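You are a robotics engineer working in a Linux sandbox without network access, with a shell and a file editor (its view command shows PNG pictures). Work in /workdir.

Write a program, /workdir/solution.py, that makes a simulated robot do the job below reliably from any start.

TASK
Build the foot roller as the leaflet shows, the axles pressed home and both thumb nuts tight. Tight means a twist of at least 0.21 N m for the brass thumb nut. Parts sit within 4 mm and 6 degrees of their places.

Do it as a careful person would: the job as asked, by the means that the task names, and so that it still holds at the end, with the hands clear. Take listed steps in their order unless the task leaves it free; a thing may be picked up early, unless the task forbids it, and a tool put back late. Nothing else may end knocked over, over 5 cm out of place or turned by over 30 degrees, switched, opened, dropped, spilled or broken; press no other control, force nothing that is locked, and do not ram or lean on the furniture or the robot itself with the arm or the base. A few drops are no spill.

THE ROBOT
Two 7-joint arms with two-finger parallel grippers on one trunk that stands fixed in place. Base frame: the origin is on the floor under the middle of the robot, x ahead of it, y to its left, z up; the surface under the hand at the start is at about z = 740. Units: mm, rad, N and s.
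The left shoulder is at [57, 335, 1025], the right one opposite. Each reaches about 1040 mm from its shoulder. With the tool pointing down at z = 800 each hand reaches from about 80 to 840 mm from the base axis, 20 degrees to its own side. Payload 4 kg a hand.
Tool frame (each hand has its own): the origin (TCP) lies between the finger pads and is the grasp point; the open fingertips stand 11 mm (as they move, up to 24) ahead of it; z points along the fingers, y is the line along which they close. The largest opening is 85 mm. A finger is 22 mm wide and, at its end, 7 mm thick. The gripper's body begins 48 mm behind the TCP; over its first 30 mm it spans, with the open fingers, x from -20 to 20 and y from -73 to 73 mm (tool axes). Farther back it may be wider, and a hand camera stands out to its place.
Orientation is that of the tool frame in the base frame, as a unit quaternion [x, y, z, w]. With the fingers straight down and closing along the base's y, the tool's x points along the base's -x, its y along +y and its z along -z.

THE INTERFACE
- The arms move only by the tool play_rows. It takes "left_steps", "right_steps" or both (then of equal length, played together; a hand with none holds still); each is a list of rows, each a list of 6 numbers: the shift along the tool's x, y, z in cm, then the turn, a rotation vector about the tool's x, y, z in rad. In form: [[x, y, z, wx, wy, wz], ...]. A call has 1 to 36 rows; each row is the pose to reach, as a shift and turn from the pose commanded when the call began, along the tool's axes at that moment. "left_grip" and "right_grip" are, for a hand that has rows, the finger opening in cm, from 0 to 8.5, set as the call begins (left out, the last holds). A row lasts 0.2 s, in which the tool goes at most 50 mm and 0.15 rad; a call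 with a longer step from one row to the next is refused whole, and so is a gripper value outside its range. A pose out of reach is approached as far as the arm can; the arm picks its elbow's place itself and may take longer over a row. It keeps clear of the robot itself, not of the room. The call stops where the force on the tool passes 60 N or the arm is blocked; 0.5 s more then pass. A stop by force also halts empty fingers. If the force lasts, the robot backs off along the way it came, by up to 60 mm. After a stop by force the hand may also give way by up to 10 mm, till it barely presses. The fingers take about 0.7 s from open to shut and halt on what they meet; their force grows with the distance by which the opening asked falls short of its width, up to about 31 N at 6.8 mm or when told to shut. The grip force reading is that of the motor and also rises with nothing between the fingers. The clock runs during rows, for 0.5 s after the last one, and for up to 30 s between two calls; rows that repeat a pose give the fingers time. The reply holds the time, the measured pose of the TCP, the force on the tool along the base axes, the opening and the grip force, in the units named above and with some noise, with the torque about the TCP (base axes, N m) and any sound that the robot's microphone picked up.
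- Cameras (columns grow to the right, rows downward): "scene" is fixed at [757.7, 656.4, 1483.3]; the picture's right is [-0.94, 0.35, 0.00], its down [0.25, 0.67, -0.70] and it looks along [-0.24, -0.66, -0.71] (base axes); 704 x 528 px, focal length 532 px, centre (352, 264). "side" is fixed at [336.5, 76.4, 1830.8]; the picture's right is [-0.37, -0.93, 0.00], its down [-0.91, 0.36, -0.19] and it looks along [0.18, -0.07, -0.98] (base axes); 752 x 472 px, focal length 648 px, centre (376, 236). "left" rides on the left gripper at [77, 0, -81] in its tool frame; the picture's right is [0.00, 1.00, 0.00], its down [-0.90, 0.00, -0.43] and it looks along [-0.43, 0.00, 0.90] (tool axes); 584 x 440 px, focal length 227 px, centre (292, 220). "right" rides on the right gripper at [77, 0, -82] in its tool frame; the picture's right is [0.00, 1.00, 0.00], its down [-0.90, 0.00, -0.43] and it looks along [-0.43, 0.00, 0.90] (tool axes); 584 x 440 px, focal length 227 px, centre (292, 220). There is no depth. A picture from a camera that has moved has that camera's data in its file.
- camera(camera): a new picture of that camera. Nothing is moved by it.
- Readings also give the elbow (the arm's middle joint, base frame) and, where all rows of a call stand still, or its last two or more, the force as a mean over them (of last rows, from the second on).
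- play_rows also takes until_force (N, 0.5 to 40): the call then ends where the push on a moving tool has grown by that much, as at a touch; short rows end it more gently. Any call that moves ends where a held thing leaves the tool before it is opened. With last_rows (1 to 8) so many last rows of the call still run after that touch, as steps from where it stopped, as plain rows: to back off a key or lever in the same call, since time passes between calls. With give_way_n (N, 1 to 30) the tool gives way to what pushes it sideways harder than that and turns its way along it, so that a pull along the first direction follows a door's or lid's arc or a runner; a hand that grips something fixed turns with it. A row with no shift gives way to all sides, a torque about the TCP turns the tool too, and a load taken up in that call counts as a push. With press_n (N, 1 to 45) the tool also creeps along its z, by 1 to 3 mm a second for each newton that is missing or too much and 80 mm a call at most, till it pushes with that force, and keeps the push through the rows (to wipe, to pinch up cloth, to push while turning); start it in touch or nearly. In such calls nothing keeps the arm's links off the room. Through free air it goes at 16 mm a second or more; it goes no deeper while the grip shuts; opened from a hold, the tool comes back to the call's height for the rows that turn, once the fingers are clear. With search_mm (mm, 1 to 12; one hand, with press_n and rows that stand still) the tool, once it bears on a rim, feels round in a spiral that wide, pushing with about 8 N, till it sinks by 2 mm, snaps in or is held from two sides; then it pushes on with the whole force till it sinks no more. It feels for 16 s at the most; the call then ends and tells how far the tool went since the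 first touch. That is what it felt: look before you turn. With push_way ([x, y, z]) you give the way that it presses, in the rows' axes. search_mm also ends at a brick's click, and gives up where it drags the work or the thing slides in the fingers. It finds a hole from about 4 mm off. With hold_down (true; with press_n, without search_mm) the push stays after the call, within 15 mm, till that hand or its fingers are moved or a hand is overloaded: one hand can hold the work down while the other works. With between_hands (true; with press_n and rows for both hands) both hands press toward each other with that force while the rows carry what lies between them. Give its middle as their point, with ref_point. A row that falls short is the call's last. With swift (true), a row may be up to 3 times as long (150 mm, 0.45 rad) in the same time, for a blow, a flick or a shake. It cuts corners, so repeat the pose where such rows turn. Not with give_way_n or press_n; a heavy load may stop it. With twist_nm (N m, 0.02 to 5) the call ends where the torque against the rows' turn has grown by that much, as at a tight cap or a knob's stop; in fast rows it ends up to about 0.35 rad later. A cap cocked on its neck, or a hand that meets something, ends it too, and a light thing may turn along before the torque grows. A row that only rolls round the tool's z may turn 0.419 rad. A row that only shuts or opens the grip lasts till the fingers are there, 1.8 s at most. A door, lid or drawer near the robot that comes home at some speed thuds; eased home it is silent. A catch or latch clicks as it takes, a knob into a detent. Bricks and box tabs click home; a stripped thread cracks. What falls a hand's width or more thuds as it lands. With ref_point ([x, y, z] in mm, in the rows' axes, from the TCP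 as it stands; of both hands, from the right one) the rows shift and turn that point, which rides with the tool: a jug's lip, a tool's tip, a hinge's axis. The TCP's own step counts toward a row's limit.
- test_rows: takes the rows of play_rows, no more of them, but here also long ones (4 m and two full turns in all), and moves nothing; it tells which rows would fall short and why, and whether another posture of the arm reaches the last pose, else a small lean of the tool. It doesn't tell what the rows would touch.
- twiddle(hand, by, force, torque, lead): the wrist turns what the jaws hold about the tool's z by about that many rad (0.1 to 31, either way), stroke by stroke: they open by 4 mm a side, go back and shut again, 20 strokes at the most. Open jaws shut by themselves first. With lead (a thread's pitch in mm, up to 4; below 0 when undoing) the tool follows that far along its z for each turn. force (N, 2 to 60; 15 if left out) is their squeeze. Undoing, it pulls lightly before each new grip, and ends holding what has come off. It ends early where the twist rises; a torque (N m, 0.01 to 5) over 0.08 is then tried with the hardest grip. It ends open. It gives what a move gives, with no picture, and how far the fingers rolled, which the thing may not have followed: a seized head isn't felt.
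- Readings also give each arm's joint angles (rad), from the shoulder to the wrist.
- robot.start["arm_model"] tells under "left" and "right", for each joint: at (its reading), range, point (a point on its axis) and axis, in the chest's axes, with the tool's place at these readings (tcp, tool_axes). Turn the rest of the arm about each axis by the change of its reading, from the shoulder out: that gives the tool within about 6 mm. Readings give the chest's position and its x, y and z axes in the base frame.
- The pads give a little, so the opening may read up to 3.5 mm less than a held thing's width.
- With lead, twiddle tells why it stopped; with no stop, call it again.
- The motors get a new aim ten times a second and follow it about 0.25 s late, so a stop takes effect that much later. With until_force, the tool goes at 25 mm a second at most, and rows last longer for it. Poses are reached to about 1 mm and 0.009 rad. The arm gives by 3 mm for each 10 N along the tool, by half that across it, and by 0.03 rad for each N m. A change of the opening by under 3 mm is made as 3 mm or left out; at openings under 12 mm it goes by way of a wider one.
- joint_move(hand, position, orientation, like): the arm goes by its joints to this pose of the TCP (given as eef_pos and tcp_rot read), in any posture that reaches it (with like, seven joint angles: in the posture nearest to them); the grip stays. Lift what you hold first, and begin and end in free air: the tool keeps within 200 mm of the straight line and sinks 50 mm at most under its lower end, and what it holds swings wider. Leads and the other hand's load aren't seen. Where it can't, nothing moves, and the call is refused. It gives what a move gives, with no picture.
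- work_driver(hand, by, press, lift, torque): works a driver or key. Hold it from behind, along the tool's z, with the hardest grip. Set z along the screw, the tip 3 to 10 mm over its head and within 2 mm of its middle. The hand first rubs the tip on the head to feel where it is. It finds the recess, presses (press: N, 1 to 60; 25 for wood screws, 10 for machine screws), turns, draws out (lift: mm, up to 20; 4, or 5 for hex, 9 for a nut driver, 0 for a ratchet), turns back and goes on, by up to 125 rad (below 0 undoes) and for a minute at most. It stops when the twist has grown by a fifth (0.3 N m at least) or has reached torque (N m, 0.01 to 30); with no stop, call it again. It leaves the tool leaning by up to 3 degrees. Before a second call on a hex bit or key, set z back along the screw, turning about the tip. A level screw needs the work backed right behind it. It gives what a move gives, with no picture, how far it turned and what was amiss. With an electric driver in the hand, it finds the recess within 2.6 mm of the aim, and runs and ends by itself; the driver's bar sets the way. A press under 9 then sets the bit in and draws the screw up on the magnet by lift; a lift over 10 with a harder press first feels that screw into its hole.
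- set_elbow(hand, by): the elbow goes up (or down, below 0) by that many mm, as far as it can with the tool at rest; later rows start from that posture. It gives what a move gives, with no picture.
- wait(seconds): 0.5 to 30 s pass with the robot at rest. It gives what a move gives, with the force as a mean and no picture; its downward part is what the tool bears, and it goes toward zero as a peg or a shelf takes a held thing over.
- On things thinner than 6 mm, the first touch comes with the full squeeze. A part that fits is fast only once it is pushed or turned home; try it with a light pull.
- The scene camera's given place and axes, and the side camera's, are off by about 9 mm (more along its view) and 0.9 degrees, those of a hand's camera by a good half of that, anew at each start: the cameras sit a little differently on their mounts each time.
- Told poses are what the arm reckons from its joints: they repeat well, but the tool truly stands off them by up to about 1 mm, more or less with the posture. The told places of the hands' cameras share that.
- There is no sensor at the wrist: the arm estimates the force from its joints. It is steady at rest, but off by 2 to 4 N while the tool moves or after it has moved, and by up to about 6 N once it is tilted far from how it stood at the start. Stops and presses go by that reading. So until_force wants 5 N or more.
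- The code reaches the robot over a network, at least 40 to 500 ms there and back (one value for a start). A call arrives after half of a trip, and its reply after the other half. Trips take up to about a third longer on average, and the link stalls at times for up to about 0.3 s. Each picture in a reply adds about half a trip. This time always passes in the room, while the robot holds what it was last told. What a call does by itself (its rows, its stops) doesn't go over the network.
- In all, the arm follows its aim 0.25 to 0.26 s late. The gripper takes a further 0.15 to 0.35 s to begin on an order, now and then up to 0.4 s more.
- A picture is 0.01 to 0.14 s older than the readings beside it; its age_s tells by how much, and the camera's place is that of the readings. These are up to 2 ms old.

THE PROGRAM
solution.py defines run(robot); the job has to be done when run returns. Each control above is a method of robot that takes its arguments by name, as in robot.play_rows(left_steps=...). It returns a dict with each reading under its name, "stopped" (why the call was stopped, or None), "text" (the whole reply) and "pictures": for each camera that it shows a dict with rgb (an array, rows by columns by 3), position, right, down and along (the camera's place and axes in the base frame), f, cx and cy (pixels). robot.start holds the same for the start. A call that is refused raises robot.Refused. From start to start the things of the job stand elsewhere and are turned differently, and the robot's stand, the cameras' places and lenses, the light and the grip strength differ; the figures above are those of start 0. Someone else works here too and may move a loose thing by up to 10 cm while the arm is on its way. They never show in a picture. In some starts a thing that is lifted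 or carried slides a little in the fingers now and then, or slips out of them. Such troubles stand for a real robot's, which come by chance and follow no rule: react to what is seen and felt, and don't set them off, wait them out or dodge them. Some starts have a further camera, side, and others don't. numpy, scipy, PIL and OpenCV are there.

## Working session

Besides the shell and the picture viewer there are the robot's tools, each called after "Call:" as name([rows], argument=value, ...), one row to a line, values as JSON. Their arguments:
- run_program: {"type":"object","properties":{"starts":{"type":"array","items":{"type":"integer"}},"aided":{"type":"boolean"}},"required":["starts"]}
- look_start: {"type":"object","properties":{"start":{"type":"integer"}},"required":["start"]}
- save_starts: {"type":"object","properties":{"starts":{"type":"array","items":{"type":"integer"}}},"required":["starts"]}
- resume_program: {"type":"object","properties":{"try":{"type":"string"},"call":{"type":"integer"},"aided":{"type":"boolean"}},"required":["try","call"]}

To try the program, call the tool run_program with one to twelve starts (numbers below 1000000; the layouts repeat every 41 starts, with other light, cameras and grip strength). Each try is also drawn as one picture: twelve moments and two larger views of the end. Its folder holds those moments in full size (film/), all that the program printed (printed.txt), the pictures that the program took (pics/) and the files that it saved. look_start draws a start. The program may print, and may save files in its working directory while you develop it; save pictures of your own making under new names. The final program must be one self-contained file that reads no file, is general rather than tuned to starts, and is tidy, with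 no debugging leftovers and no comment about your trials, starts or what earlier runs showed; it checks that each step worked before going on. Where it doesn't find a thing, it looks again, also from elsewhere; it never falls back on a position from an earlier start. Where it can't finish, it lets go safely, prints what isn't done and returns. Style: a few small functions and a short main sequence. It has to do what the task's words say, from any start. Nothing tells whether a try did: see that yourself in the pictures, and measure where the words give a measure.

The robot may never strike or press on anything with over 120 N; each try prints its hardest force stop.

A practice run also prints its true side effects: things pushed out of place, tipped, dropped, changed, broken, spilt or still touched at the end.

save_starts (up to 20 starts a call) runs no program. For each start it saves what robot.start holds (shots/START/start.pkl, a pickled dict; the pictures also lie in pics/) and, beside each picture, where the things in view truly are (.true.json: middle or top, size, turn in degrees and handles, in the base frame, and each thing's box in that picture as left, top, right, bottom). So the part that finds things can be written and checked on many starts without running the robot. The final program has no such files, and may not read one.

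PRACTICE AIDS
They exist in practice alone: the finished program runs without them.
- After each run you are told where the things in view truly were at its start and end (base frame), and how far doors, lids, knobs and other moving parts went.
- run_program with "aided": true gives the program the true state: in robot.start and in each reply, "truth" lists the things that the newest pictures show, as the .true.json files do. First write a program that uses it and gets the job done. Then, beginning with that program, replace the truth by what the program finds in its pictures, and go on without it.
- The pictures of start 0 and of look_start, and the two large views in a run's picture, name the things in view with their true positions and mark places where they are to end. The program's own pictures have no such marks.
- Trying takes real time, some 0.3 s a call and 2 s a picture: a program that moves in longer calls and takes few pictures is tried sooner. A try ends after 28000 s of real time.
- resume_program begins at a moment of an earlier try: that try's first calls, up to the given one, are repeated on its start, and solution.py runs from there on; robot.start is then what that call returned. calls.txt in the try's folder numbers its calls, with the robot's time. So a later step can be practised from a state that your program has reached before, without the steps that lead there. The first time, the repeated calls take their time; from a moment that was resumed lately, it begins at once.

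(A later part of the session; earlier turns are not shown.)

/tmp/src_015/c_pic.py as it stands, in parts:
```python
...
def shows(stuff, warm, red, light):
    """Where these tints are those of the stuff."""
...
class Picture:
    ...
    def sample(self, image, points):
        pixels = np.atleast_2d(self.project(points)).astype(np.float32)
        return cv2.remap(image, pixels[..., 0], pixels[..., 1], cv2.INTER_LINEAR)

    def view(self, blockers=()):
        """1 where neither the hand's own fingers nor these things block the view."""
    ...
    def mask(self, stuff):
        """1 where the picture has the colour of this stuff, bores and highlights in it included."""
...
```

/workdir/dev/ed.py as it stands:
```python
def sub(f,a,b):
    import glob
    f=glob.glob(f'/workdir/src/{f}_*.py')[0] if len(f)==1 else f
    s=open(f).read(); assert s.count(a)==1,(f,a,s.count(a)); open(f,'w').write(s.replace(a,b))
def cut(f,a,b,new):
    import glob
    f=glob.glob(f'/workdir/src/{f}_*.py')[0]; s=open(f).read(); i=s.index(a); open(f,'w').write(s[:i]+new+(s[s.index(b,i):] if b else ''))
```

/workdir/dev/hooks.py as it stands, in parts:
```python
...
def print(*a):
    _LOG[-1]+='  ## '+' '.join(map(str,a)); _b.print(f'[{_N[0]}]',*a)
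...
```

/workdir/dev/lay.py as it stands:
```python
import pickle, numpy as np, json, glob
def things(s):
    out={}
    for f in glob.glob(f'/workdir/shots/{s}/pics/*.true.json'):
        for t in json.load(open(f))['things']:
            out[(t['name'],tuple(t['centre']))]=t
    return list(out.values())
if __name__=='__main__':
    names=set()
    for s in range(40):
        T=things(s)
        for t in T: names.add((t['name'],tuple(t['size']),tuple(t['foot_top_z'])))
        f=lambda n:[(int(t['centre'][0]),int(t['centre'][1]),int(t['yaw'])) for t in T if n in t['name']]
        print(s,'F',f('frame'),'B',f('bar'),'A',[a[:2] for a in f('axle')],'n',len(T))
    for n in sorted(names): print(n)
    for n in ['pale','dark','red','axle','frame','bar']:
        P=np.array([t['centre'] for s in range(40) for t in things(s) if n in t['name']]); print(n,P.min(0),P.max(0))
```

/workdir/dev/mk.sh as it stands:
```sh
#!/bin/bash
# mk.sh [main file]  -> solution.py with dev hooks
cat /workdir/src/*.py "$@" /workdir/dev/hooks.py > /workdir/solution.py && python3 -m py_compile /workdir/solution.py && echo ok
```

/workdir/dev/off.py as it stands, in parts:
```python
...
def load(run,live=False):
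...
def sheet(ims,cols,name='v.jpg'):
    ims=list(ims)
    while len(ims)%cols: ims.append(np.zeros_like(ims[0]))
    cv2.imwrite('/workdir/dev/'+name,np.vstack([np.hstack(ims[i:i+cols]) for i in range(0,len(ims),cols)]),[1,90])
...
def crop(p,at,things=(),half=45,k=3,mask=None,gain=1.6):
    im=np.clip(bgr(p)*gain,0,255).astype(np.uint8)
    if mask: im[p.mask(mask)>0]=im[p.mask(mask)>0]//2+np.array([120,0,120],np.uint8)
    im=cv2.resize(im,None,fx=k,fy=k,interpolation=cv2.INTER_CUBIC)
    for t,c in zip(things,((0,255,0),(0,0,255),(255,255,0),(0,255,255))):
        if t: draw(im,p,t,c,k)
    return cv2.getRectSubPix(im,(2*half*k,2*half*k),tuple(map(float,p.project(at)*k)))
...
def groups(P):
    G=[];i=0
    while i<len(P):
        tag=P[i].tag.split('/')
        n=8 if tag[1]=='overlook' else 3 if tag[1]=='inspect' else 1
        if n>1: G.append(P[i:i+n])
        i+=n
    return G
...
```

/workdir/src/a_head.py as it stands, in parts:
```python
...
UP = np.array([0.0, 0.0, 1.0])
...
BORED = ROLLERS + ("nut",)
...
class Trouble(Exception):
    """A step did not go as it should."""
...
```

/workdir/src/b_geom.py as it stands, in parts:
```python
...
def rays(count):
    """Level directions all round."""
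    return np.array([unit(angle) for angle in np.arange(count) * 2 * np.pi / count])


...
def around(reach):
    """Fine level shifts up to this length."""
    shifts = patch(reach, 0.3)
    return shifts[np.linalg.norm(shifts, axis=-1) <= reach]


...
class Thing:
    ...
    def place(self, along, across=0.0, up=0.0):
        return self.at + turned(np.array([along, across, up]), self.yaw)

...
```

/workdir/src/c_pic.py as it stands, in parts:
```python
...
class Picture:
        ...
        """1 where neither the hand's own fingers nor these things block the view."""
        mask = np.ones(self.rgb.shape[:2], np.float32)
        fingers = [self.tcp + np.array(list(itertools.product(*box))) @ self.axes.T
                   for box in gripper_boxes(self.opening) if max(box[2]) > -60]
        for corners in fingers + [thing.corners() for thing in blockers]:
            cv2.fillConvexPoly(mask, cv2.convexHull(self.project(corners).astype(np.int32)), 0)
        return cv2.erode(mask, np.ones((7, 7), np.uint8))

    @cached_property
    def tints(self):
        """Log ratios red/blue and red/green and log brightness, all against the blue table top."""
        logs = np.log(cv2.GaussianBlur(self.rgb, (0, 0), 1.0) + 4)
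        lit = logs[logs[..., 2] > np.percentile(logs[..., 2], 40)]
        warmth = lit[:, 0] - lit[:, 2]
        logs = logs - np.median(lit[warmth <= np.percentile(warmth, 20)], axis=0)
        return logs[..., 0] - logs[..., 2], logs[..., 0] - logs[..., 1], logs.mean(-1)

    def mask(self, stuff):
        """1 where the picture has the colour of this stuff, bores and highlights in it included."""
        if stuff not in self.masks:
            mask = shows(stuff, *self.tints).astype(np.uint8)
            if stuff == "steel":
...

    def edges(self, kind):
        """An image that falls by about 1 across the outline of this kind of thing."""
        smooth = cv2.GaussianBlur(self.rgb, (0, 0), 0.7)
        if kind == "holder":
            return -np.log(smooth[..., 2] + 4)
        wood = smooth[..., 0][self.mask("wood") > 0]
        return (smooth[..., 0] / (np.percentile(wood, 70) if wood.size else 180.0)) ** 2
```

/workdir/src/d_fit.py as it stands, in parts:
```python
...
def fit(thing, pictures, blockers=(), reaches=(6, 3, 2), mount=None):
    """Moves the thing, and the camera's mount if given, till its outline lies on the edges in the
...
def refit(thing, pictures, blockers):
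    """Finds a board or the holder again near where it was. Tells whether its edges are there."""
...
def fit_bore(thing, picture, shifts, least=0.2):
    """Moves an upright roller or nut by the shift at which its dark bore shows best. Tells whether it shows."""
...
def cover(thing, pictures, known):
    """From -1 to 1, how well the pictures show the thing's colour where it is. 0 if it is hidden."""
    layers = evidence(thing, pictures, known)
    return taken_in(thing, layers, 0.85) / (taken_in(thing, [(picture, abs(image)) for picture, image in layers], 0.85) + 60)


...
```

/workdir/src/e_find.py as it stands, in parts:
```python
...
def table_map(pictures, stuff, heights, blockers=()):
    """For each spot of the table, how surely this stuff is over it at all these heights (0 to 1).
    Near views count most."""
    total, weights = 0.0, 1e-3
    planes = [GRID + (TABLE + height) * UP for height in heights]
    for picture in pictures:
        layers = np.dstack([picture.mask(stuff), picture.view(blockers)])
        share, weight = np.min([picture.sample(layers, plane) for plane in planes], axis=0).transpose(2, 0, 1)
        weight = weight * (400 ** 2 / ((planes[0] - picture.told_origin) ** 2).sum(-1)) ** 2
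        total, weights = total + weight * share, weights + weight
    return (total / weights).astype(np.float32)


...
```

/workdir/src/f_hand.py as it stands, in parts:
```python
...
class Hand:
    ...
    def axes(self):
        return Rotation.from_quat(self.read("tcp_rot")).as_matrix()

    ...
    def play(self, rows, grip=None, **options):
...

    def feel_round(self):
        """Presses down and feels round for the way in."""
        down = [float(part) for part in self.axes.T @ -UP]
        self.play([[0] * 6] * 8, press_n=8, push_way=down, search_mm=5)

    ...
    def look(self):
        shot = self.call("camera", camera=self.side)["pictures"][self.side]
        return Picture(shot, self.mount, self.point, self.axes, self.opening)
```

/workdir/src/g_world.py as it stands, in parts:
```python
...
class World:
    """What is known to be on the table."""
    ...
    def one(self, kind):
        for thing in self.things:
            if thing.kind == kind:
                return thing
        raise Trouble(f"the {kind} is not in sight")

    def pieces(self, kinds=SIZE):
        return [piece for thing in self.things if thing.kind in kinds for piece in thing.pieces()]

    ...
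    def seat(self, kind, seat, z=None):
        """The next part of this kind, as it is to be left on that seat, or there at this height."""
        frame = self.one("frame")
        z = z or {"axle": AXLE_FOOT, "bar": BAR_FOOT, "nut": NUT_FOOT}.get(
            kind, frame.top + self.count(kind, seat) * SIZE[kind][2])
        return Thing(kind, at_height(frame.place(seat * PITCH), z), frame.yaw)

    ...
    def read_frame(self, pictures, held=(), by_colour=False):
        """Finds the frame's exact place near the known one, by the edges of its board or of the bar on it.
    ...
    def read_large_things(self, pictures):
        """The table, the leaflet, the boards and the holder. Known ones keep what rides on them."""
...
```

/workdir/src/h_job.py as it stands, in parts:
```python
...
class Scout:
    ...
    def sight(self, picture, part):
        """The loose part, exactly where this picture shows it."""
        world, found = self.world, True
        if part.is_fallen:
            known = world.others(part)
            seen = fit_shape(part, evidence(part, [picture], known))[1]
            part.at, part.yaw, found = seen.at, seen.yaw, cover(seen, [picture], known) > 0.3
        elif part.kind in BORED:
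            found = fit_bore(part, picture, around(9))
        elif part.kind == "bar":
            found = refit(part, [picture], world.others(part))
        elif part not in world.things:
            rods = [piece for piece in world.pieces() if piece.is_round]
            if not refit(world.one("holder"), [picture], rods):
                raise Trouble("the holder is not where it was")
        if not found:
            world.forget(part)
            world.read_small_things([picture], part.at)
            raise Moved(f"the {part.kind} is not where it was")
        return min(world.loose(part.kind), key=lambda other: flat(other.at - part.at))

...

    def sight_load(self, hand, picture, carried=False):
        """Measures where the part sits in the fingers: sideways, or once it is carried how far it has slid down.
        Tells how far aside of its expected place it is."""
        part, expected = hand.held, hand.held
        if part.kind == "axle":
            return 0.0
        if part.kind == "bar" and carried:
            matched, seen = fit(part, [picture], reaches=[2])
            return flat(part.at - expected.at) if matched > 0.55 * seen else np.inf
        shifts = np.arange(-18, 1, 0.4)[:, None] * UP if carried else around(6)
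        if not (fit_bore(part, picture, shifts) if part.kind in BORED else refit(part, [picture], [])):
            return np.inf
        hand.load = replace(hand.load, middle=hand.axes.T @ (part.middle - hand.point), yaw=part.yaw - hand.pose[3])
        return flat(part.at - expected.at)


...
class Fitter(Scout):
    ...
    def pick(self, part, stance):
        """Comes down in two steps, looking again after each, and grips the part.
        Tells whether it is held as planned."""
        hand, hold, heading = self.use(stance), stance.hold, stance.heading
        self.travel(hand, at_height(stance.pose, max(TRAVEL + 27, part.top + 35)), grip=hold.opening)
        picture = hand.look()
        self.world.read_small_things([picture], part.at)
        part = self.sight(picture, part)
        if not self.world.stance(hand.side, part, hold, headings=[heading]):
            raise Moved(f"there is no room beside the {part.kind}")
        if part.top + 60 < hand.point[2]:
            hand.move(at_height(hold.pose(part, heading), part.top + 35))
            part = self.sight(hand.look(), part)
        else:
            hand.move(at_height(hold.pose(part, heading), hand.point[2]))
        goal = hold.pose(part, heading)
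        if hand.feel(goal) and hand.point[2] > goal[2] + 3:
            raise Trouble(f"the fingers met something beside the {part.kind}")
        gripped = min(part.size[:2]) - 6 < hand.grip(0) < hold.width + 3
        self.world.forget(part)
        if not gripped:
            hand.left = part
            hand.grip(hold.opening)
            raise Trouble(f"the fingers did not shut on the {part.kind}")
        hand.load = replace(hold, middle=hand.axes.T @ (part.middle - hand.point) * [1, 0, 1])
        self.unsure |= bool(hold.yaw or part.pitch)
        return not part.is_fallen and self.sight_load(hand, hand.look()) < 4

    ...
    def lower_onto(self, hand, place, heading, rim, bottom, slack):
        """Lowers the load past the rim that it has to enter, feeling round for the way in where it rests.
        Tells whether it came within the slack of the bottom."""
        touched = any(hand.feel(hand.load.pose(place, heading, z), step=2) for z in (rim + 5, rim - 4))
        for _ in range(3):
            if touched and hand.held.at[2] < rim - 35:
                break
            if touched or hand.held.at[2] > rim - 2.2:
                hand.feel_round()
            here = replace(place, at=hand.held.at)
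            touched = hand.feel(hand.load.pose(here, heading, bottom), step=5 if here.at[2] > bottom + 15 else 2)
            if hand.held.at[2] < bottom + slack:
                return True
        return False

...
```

```bash
cd /workdir && for s in 1 13 28 38; do echo == $s; grep -A7 "SL nut carried=True" runs/020_start$s/log.txt | grep -v "^--" | sed -E -e "s/\{'press_n[^}]*\}//; s/ T\[[^]]*\]//; s/\/<genexpr>//; s/\/lower_onto//; s/ h[-0-9.]* l[-0-9.]*//; s/\{'until_force': 8\}//; s/ o[0-9.]* g[0-9.]*//" | cut -c1-300; done; grep -c feel_round runs/020_*/log.txt
```

```text
== 1
434 look #120 SL nut carried=True 0.00 dz0.4
435 t785.3 l mount {} p[700.0, 200.1, 939.6] F[-0.3, -0.6, -0.8] {}
436 t787.8 l feel/mount  p[699.4, 200.7, 926.6] F[-0.7, 0.3, -1.1] {}
437 t789.8 l feel/mount  p[699.4, 200.7, 920.5] F[-1.7, -0.2, 5.4] {}
438 t792.7 l feel_round/mount  p[698.5, 200.6, 915.4] F[-0.6, -0.7, 0.7] {'stopped': 'stopped in row 8 (left hand): it sank and bears again, or is held from two sides; the commanded pose is now the measured one', 'the left tool went since the first touch': [-1.0, 0.0, -5.1]}
439 t794.2 l feel/mount  p[698.6, 200.6, 915.4] F[-0.6, -0.9, 3.4] {}
440 look #121 SL nut carried=False 0.30 dz0.0
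441 t796.1 l grip/let_go/mount {'left_grip': 3.97} p[698.5, 200.6, 913.4] F[0.1, -0.6, 0.9] {}
488 look #130 SL nut carried=True 0.00 dz-0.4
489 t1064.4 l mount {} p[523.2, 264.8, 938.9] F[-0.7, 0.0, -2.0] {}
490 t1066.9 l feel/mount  p[523.3, 266.3, 926.3] F[-0.4, 0.2, -1.1] {}
491 t1068.9 l feel/mount  p[523.4, 266.2, 920.6] F[-1.1, 0.6, 4.7] {}
492 t1074.0 l feel_round/mount  p[518.6, 263.6, 914.5] F[0.9, -0.2, -0.3] {'stopped': 'stopped in row 8 (left hand): it sank and bears again, or is held from two sides; the commanded pose is now the measured one', 'the left tool went since the first touch': [-4.7, -2.7, -6.2]}
493 t1075.4 l feel/mount  p[518.7, 263.6, 914.5] F[-0.5, 0.0, 2.5] {}
494 look #131 SL nut carried=False 0.30 dz0.0
495 t1077.4 l grip/let_go/mount {'left_grip': 3.8299999999999996} p[518.5, 263.7, 913.3] F[-1.3, 0.4, -0.1] {}
== 13
371 look #98 SL nut carried=True 0.00 dz0.8
372 t745.7 r mount {} p[639.8, -205.4, 937.9] F[-0.6, -0.3, 0.3] {}
373 t748.3 r feel/mount  p[639.2, -204.6, 925.5] F[-1.2, -1.2, 0.9] {}
374 t750.5 r feel/mount  p[639.2, -204.4, 920.1] F[-2.9, -0.7, 6.2] {}
375 t753.4 r feel_round/mount  p[638.3, -205.0, 914.7] F[0.7, -0.7, 1.2] {'stopped': 'stopped in row 8 (right hand): it sank and bears again, or is held from two sides; the commanded pose is now the measured one', 'the right tool went since the first touch': [-0.9, -0.5, -5.5]}
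376 t754.9 r feel/mount  p[638.5, -205.0, 914.7] F[-1.5, -1.1, 3.7] {}
377 look #99 SL nut carried=False 0.95 dz0.0
378 t757.2 r grip/let_go/mount {'right_grip': 3.88} p[638.4, -204.7, 911.6] F[-0.6, -0.7, 1.3] {}
425 look #108 SL nut carried=True 0.00 dz0.8
426 t1032.2 r mount {} p[637.4, -16.1, 938.4] F[0.8, -1.0, -0.1] {}
427 t1034.7 r feel/mount  p[637.8, -16.4, 926.1] F[-0.3, -0.9, -0.9] {}
428 t1037.0 r feel/mount  p[637.2, -16.2, 920.2] F[-2.8, -0.8, 5.7] {}
429 t1039.9 r feel_round/mount  p[636.7, -16.8, 914.8] F[-0.6, -0.3, 1.3] {'stopped': 'stopped in row 8 (right hand): it sank and bears again, or is held from two sides; the commanded pose is now the measured one', 'the right tool went since the first touch': [-0.4, -0.8, -5.4]}
430 t1041.4 r feel/mount  p[636.8, -16.8, 914.8] F[-1.5, -1.7, 4.3] {}
431 look #109 SL nut carried=False 0.30 dz0.0
432 t1044.1 r grip/let_go/mount {'right_grip': 3.9899999999999998} p[636.8, -16.8, 914.8] F[-0.7, -0.9, 1.1] {}
== 28
361 look #93 SL nut carried=True 0.00 dz0.4
362 t548.3 r mount {} p[538.9, -246.9, 938.8] F[-1.5, -0.2, -0.7] {}
363 t550.5 r feel/mount  p[539.6, -246.7, 925.2] F[-0.6, -1.3, 0.2] {}
364 t552.3 r feel/mount  p[538.8, -246.8, 919.6] F[-4.0, -1.2, 6.0] {}
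365 t569.0 r feel_round/mount  p[540.6, -252.7, 913.9] F[2.7, 2.2, 8.4] {'the right tool went since the first touch': [1.7, -5.9, -5.5]}
366 t570.4 r feel/mount  p[540.5, -252.5, 913.8] F[2.2, 1.0, 10.0] {}
367 look #94 SL nut carried=False 0.90 dz0.0
368 t572.1 r grip/let_go/mount {'right_grip': 3.84} p[540.5, -252.6, 913.8] F[-0.7, 0.3, 1.3] {}
491 look #129 SL nut carried=True 0.00 dz0.4
492 t929.9 r mount {} p[627.8, -242.2, 938.7] F[-0.7, -0.6, -0.2] {}
493 t932.0 r feel/mount  p[628.2, -242.2, 926.1] F[-0.5, -0.2, 0.5] {}
494 t933.8 r feel/mount  p[627.4, -242.7, 915.2] F[-0.2, -0.6, -2.9] {}
495 t935.0 r feel/mount  p[627.7, -242.7, 915.2] F[-2.1, 0.5, 0.6] {}
496 look #130 SL nut carried=False 0.42 dz0.0
497 t936.2 r grip/let_go/mount {'right_grip': 3.88} p[627.5, -242.9, 914.1] F[-1.9, 0.5, 1.1] {}
498 t937.0 r rise/mount {} p[627.5, -242.4, 957.6] F[-1.2, -0.5, 1.1] {}
== 38
360 look #93 SL nut carried=True 0.00 dz-0.8
361 t552.2 r mount {} p[491.0, -98.0, 939.5] F[-1.6, -1.2, -0.6] {}
362 t554.3 r feel/mount  p[491.3, -97.5, 927.2] F[0.0, -0.3, 0.1] {}
363 t556.1 r feel/mount  p[491.2, -97.4, 920.9] F[-3.5, -0.6, 3.2] {}
364 t573.1 r feel_round/mount  p[496.7, -99.2, 915.1] F[-3.0, 5.1, 7.2] {'the right tool went since the first touch': [6.0, -1.7, -5.3]}
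365 t574.3 r feel/mount  p[496.7, -99.5, 915.1] F[-1.0, 4.4, 6.2] {}
366 look #94 SL nut carried=False 0.42 dz0.0
367 t575.8 r grip/let_go/mount {'right_grip': 3.97} p[496.7, -99.5, 915.1] F[-1.0, -0.1, -0.3] {}
428 look #111 SL nut carried=True 0.00 dz-0.4
429 t861.1 r mount {} p[495.9, 89.9, 939.7] F[-2.9, -1.0, -0.9] {}
430 t863.2 r feel/mount  p[496.4, 89.1, 927.2] F[-2.8, -1.6, -1.1] {}
431 t865.0 r feel/mount  p[496.1, 88.8, 919.9] F[-3.7, -1.9, 2.8] {}
432 t882.0 r feel_round/mount  p[502.7, 89.4, 915.0] F[-2.4, 4.2, 8.1] {'the right tool went since the first touch': [6.5, 0.9, -5.2]}
433 t883.0 r feel/mount  p[502.7, 89.3, 915.0] F[-3.0, 3.5, 9.8] {}
434 look #112 SL nut carried=False 0.90 dz0.0
435 t884.7 r grip/let_go/mount {'right_grip': 3.87} p[502.7, 89.3, 914.9] F[-1.8, -0.5, 0.4] {}
runs/020_start1/log.txt:2
runs/020_start13/log.txt:2
runs/020_start28/log.txt:1
runs/020_start38/log.txt:2
```

```bash
cd /workdir && export OMP_NUM_THREADS=1; python3 - <<'E'
import sys; sys.path.insert(0,'dev')
from off import *
ims=[]
for run in ('020_start1','020_start13','020_start28','020_start38'):
    P,m=load(run,True); G=groups(P); w=World(); w.read_large_things(G[0])
    h=w.one('holder'); rods=[p for p in w.pieces() if p.is_round]
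    for p in P:
        if p.tag.startswith('pick') and p.opening<26 and p.index<50:
            t=replace(h); r=fit(t,[p],rods,(4,2,2)); t2=replace(h); r2=fit(t2,[p],rods,(16,10,5,3,2)); ok=refit(h,[p],rods)
            print(run,p.index,r,r2,ok,h.at,h.yaw)
            if run=='020_start1': ims.append(cv2.resize(crop(p,h.at,[h],half=90,gain=1.5),(400,400)))
sheet(ims,3)
E
```

```text
020_start1 16 (37, 47) (39, 47) True [713.94 -60.13 740.  ] 1.7997106969999341
020_start1 17 (40, 47) (41, 47) True [713.99 -60.34 740.  ] 1.8034030417988682
020_start1 19 (27, 29) (29, 29) True [714.22 -60.76 740.  ] 1.7939768149481479
020_start1 20 (23, 34) (24, 34) True [713.84 -60.53 740.  ] 1.8020732403816957
020_start1 22 (14, 14) (14, 15) False [713.84 -60.53 740.  ] 1.8020732403816957
020_start1 31 (19, 19) (19, 19) True [713.89 -60.98 740.  ] 1.8074115730741205
020_start1 32 (2, 2) (2, 2) False [713.89 -60.98 740.  ] 1.8074115730741205
020_start13 16 (44, 51) (45, 51) True [ 658.7 -398.6  740. ] 1.4462429889606272
020_start13 17 (44, 51) (42, 51) True [ 658.85 -397.26  740.  ] 1.4513272694208836
020_start13 19 (44, 52) (45, 52) True [ 659.3  -396.11  740.  ] 1.4458898693492186
020_start13 20 (39, 54) (39, 54) True [ 659.09 -395.88  740.  ] 1.4534799243680123
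020_start13 22 (43, 50) (43, 50) True [ 659.38 -395.06  740.  ] 1.447143285216963
020_start13 23 (37, 52) (37, 52) True [ 659.97 -394.91  740.  ] 1.4678945054318806
020_start28 16 (37, 49) (30, 46) True [ 550.02 -364.89  740.  ] 1.4384219260838187
020_start28 17 (34, 55) (31, 54) True [ 549.95 -364.3   740.  ] 1.4286999042511284
020_start28 19 (37, 50) (37, 50) True [ 550.21 -363.16  740.  ] 1.4305918679704335
020_start28 20 (39, 54) (39, 54) True [ 550.2  -362.84  740.  ] 1.43808567851677
020_start28 22 (35, 54) (37, 54) True [ 550.23 -362.55  740.  ] 1.4309851909447964
020_start28 23 (33, 56) (33, 56) True [ 550.3 -362.5  740. ] 1.440551954349195
020_start38 19 (43, 51) (42, 51) True [ 598.58 -335.34  740.  ] 1.6343039791047504
020_start38 20 (41, 52) (41, 53) True [ 598.06 -333.79  740.  ] 1.6352806549245138
020_start38 22 (46, 50) (46, 51) True [ 598.34 -331.52  740.  ] 1.633927254157897
020_start38 23 (33, 52) (34, 53) True [ 598.12 -331.72  740.  ] 1.6412546222755011
020_start38 25 (41, 51) (40, 50) True [ 598.69 -331.03  740.  ] 1.6424433196929717
020_start38 26 (37, 54) (37, 54) True [ 598.58 -330.87  740.  ] 1.6529230682037348
```

View /workdir/dev/v.jpg

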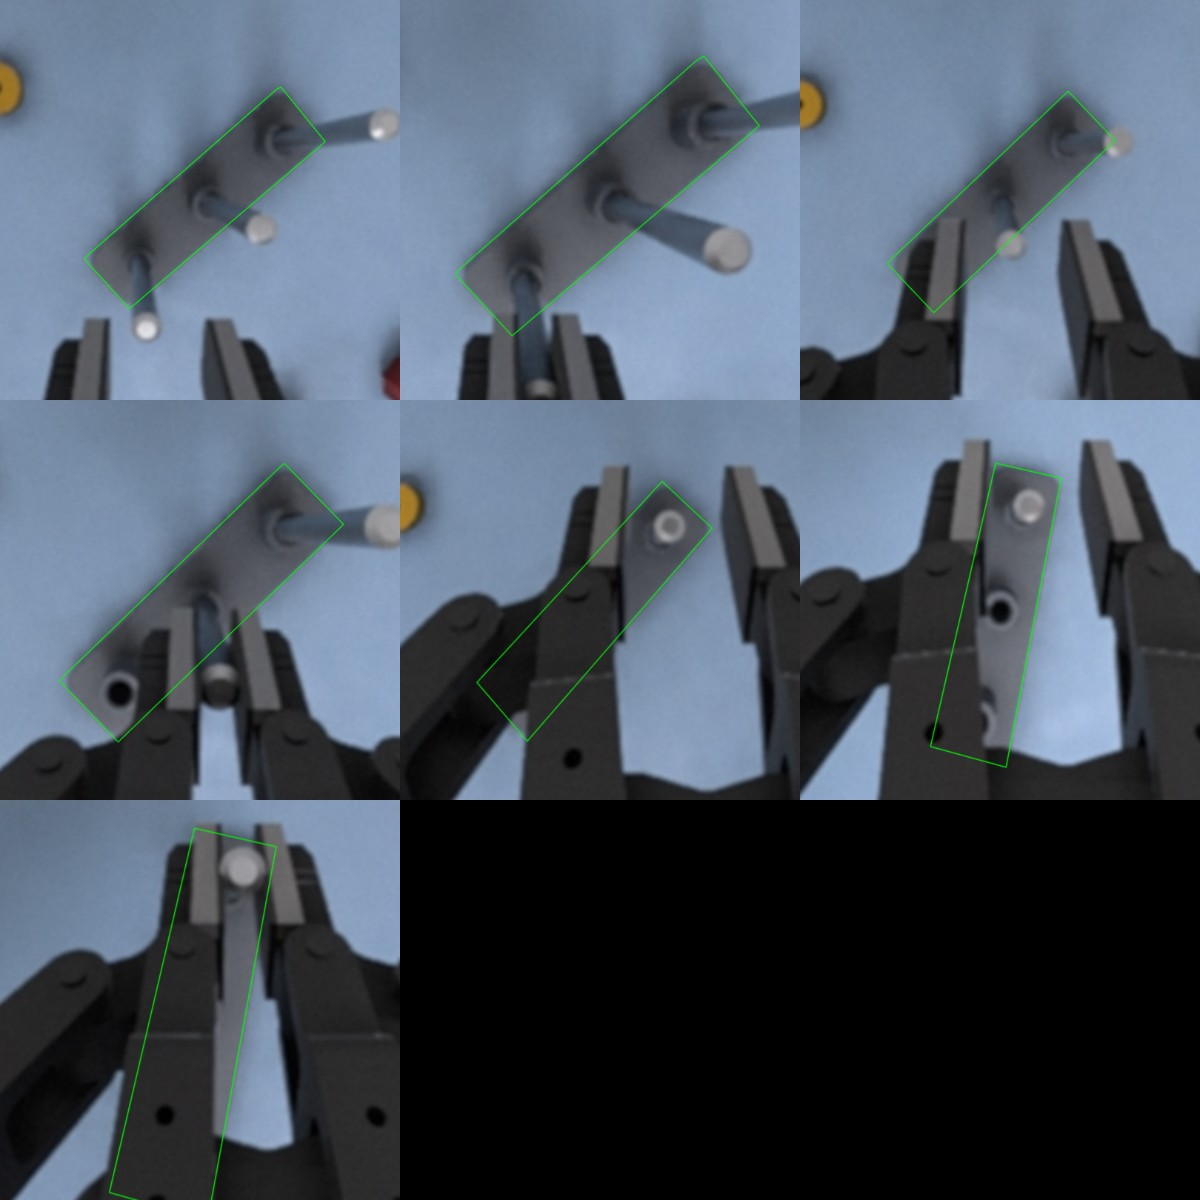

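```bash
cd /workdir && export OMP_NUM_THREADS=1; python3 - <<'E'
import sys; sys.path.insert(0,'dev')
from ed import *
sub('c','''    def edges(self, kind):''','''    @cached_property
    def bare(self):
        """1 where bare table shows."""
        return self.mask("table") * self.view()

    def edges(self, kind):''')
sub('g','''        for picture in pictures:
            bare = picture.mask("table") * picture.view()
            self.things = [thing for thing in self.things
                           if thing.kind not in BORED or picture.sample(bare, thing.middle + 6 * rays(8)).mean() < 0.8]
''','''        self.things = [thing for thing in self.things if thing.kind not in BORED or all(
            picture.sample(picture.bare, thing.middle + 6 * rays(8)).mean() < 0.8 for picture in pictures)]
''')
sub('h','''            rods = [piece for piece in world.pieces() if piece.is_round]
            if not refit(world.one("holder"), [picture], rods):
                raise Trouble("the holder is not where it was")
''','''            holder, rods = world.one("holder"), [piece for piece in world.pieces() if piece.is_round]
            spine = np.linspace(holder.place(-65), holder.place(65), 14)
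            if not refit(holder, [picture], rods) and picture.sample(picture.bare, spine).mean() > 0.4:
                raise Trouble("the holder is not where it was")
''')
sub('h','''            picture = hand.look()
            if not (fit_bore(place, picture, around(3), 0.4) if kind == "nut" else cover(place, [picture], world.pieces()) > -0.3):
                raise Trouble(f"the {kind} does not show on its seat")
''','''            self.sight_seated(hand.look(), kind, seat)
''')
sub('h','''    def sight_load(self, hand''','''    def sight_seated(self, picture, kind, seat):
        """Checks that the roller or nut just let go shows on its seat."""
        self.world.read_frame([picture], [self.world.seat(kind, seat)])
        part = self.world.seat(kind, seat)
        if not (fit_bore(part, picture, around(3), 0.4) if kind == "nut"
                else cover(part, [picture], self.world.pieces()) > -0.3):
            raise Trouble(f"the {kind} does not show on its seat")

    def sight_load(self, hand''')
sub('f','''    def feel_round(self):
        """Presses down and feels round for the way in."""
        down = [float(part) for part in self.axes.T @ -UP]
        self.play([[0] * 6] * 8, press_n=8, push_way=down, search_mm=5)''','''    def feel_round(self, reach):
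        """Presses down and feels round for the way in."""
        down = [float(part) for part in self.axes.T @ -UP]
        self.play([[0] * 6] * 8, press_n=8, push_way=down, search_mm=reach)''')
sub('h','hand.feel_round()','hand.feel_round(3 if place.kind == "nut" else 5)')
E
cat dev/m2.sh; timeout 500 python3 dev/mock.py 6 | tail -5; bash dev/mk.sh dev/inject.py; cp -r src /tmp/src_021
```

```text
export OMP_NUM_THREADS=1; cd /workdir; (timeout 570 python3 dev/mock.py --short "$@" 0 1 2 6 9 11 > /tmp/a.txt 2>&1 &  timeout 570 python3 dev/mock.py --short "$@" 15 16 22 28 34 36 > /tmp/b.txt 2>&1; wait); cat /tmp/a.txt /tmp/b.txt | sed -e 's/FELL //g; s/~-0.45//g; s/Stopped after too many attempts.*seat -\?[0-9] is[^,]*//; s/Trouble: //g'
ok
Traceback (most recent call last):
  File "/workdir/dev/mock.py", line 125, in <module>
    for n in A.n or range(40): trial(n,A.d,A.s)
                               ~~~~~^^^^^^^^^^^
  File "/workdir/dev/mock.py", line 113, in trial
    with contextlib.redirect_stdout(out): run(rb)
                                          ~~~^^^^
  File "<string>", line 1658, in run
  File "<string>", line 1624, in persist
  File "<string>", line 1609, in fit_parts
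  File "<string>", line 1590, in bring_on
  File "/workdir/dev/mock.py", line 94, in mount
    def mount(s,seat,st): ev[-1]+=(f'v{st.fall:.0f}' if st.fall else '')+(f'!{st.cost:.1f}' if st.cost>1 else ''); super().mount(seat,st)
                                                                                                                   ~~~~~~~~~~~~~^^^^^^^^^
  File "<string>", line 1416, in mount
  File "<string>", line 1279, in sight_seated
  File "<string>", line 889, in read_frame
  File "<string>", line 488, in refit
  File "<string>", line 465, in fit
AttributeError: 'NoneType' object has no attribute 'edges'
```

```bash
cd /workdir && export OMP_NUM_THREADS=1; sed -n 55,125p dev/mock.py
```

```text
                        if w.inside[cell_of(u.at)]>25 and all(q.distance(u.points()).min()>0 for q in pieces+s.fallen): t=u
                        else: break
                s.fallen.append(t); return s.reply(stopped='the held thing left the tool')
        if k.get('until_force')==6: s.p[d][2]+=12
        return s.reply(heard='snap' if k.get('until_force')==40 else None)
    def camera(s,camera): s.t+=.6; return s.reply()
    def twiddle(s,**k): s.t+=80; return s.reply(stopped='the twist at the wrist rose to the torque asked for' if 'torque' in k else None,**{'fingers rolled':k['by']})
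    def set_elbow(s,**k): return s.reply()
def world_of(w,n):
    if os.path.exists(f'/workdir/dev/world{n}.pkl'):
        w.inside,T=pickle.load(open(f'/workdir/dev/world{n}.pkl','rb'))
        w.things=[Thing(k,at,yaw,size,parts=[Thing(a,b,size=c) for a,b,c in parts]) for k,at,yaw,size,parts in T]; return
    T=truth_of(n); w.things=[]
    for t in T:
        at=np.r_[t['centre'][:2],TABLE]; k=KIND.get(t['name'])
        if k: w.things.append(Thing(k,at,np.radians(t['yaw']) if k in('frame','bar') else 0))
    ax=np.array([t['centre'] for t in T if 'axle' in t['name']]); c=ax.mean(0); d=max(ax-c,key=flat)
    w.things.append(Thing('holder',at_height(c,TABLE),np.arctan2(d[1],d[0]),parts=[Thing(kind,[seat*SOCKET_PITCH,0,up]) for seat in(-1,0,1) for kind,up in(('socket',0),('axle',6))]))
    w.one('frame').parts=[Thing('post',[s*PITCH,0,0]) for s in(-2,2)]
    pts=np.concatenate([t.corners() for t in w.things]); top=np.zeros(GRID.shape[:2],np.uint8)
    cv2.fillConvexPoly(top,cv2.convexHull(np.array([cell_of(p)[::-1] for p in pts],np.int32)),1); top=cv2.dilate(top,np.ones((60,70),np.uint8))
    w.inside=CELL*(cv2.distanceTransform(top,cv2.DIST_L2,5)-cv2.distanceTransform(1-top,cv2.DIST_L2,5))
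    while len(w.loose('nut'))<2: w.things.append(next(w.free_spots(Thing('nut',[500,-250,TABLE]))))
def trial(n,prob,seed):
    rb=Robot(); rb.rng=np.random.default_rng(n+1000*seed); ev=[]
    class J(Job):
        def __init__(s,r): super().__init__(r); rb.job=s
        def survey(s,*a):
            for h in s.hands: s.overlook(h,0)
            if s.world.inside is None: world_of(s.world,n); s.world.read_small_things=lambda *a,**k:None
            for t in rb.fallen: s.inspect(t.at); s.world.things.append(t); ev.append('FELL')
            rb.fallen=[]
        def sight(s,p,part): return part
        def sight_frame(s,*a): rb.width=35
        def sight_load(s,*a,**k): return 0
        def pick(s,part,st):
            hold=st.hold; rb.width=hold.width; ev.append(f'{st.side[0]}{part.kind[0]}'+'_'*part.is_lying+(f'~{hold.lean}' if hold.lean else '')+('E' if hold.yaw>1.5 else 'X')*bool(hold.yaw)+(f'?{st.cost-2*hold.lean**2:.1f}' if st.cost-2*hold.lean**2>1.2 else ''))
            r=super().pick(part,st); rb.drop=rb.rng.random()<prob and not part.is_lying; return r
        def put_down(s,place,st): ev.append(('UP' if st.pose[4]>.8 else 'DOWN')+place.kind[0]); super().put_down(place,st)
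        def mount(s,seat,st): ev[-1]+=(f'v{st.fall:.0f}' if st.fall else '')+(f'!{st.cost:.1f}' if st.cost>1 else ''); super().mount(seat,st)
        def tighten(s,seat):
            t,h=s.world.pair(seat); ev.append(f'T{t.side[0]}'+(f'({h.pose[4]},{h.cost:.1f})' if h else '(ALONE)')); super().tighten(seat)
        def shove(s,parts):
            w=s.world; old=w.pushing; got=[]
            def pushing(side,part,shift):
                r=old(side,part,shift)
                if r: got.append(replace(part,at=part.at+shift)); ev.append(f'SHOVE{part.kind[0]}{flat(shift):.0f}')
                return r
            w.pushing=pushing; rb.width=0.
            try: super().shove(parts)
            finally: del w.pushing
            rb.fallen+=got
        def lead_frame(s,seat,P):
            f=s.world.one('frame'); ev.append(f'SWING{P[-1].yaw-f.yaw:.1f}' if P[-1].yaw!=f.yaw else f'DRAG{flat(P[-1].at-f.at):.0f}')
            new=s.world.with_frame(P[-1]).things; super().lead_frame(seat,P); s.world.things=new
    G=run.__globals__; old=G['Job'],G['cover']; G['Job']=J; G['cover']=G['fit_bore']=lambda *a:1; look=Hand.look; Hand.look=lambda s:s.call('camera',camera=s.side) and None
    t0=time.time(); out=io.StringIO()
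    try:
        with contextlib.redirect_stdout(out): run(rb)
    finally: G['Job'],G['cover']=old; Hand.look=look
    lines=[l for l in out.getvalue().split('\n') if l and not l.startswith('nut') and 'slipped' not in l and 'built' not in l]
    for t in rb.job.world.things:
        if t.kind in STEPS and t.is_lying or t.kind=='bar':
            q=sorted(rb.job.world.others(t),key=lambda q:q.distance(t.points()).min())[:2]
            lines.append(f"{t.kind}{t.at[:2].round()}y{wrap(t.yaw,np.pi):.1f} "+' '.join(f'{a.kind}{a.distance(t.points()).min():.0f}' for a in q))
    if A.short: ev=[e for e in ev if e[0] not in 'lr' or '_' in e or '?' in e or '!' in e]
    print(n,f'cpu{time.time()-t0:.0f} sim{rb.t:.0f} n{rb.n}',' '.join(ev),[l[:70] for l in dict.fromkeys(lines)] or '',rb.log[:2] or '',flush=True)
    return rb
if __name__=='__main__':
    ap=argparse.ArgumentParser(); ap.add_argument('-d',type=float,default=0); ap.add_argument('-s',type=int,default=0); ap.add_argument('--short',action='store_true'); ap.add_argument('n',type=int,nargs='*'); A=ap.parse_args()
    for n in A.n or range(40): trial(n,A.d,A.s)
```

```bash
cd /workdir && export OMP_NUM_THREADS=1; sed -i 's/        def sight_load(s,\*a,\*\*k): return 0/&\n        def sight_seated(s,*a): pass/' dev/mock.py; timeout 500 python3 dev/mock.py 6 | tail -5; bash dev/mk.sh dev/inject.py
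```

```text
6 cpu14 sim995 n294 ra~0.15 ra~0.3 ra~0.3 rpv35 lp lpv35 lp~-0.15 ldv19 ld ldv19 ld~-0.15 lrv37 lr~0.15v3 rr~0.15 lb ln Tr(-0.45,0.5) ln~-0.3 DOWNn ln?3.0 Tl(-0.45,0.5)  
ok
```

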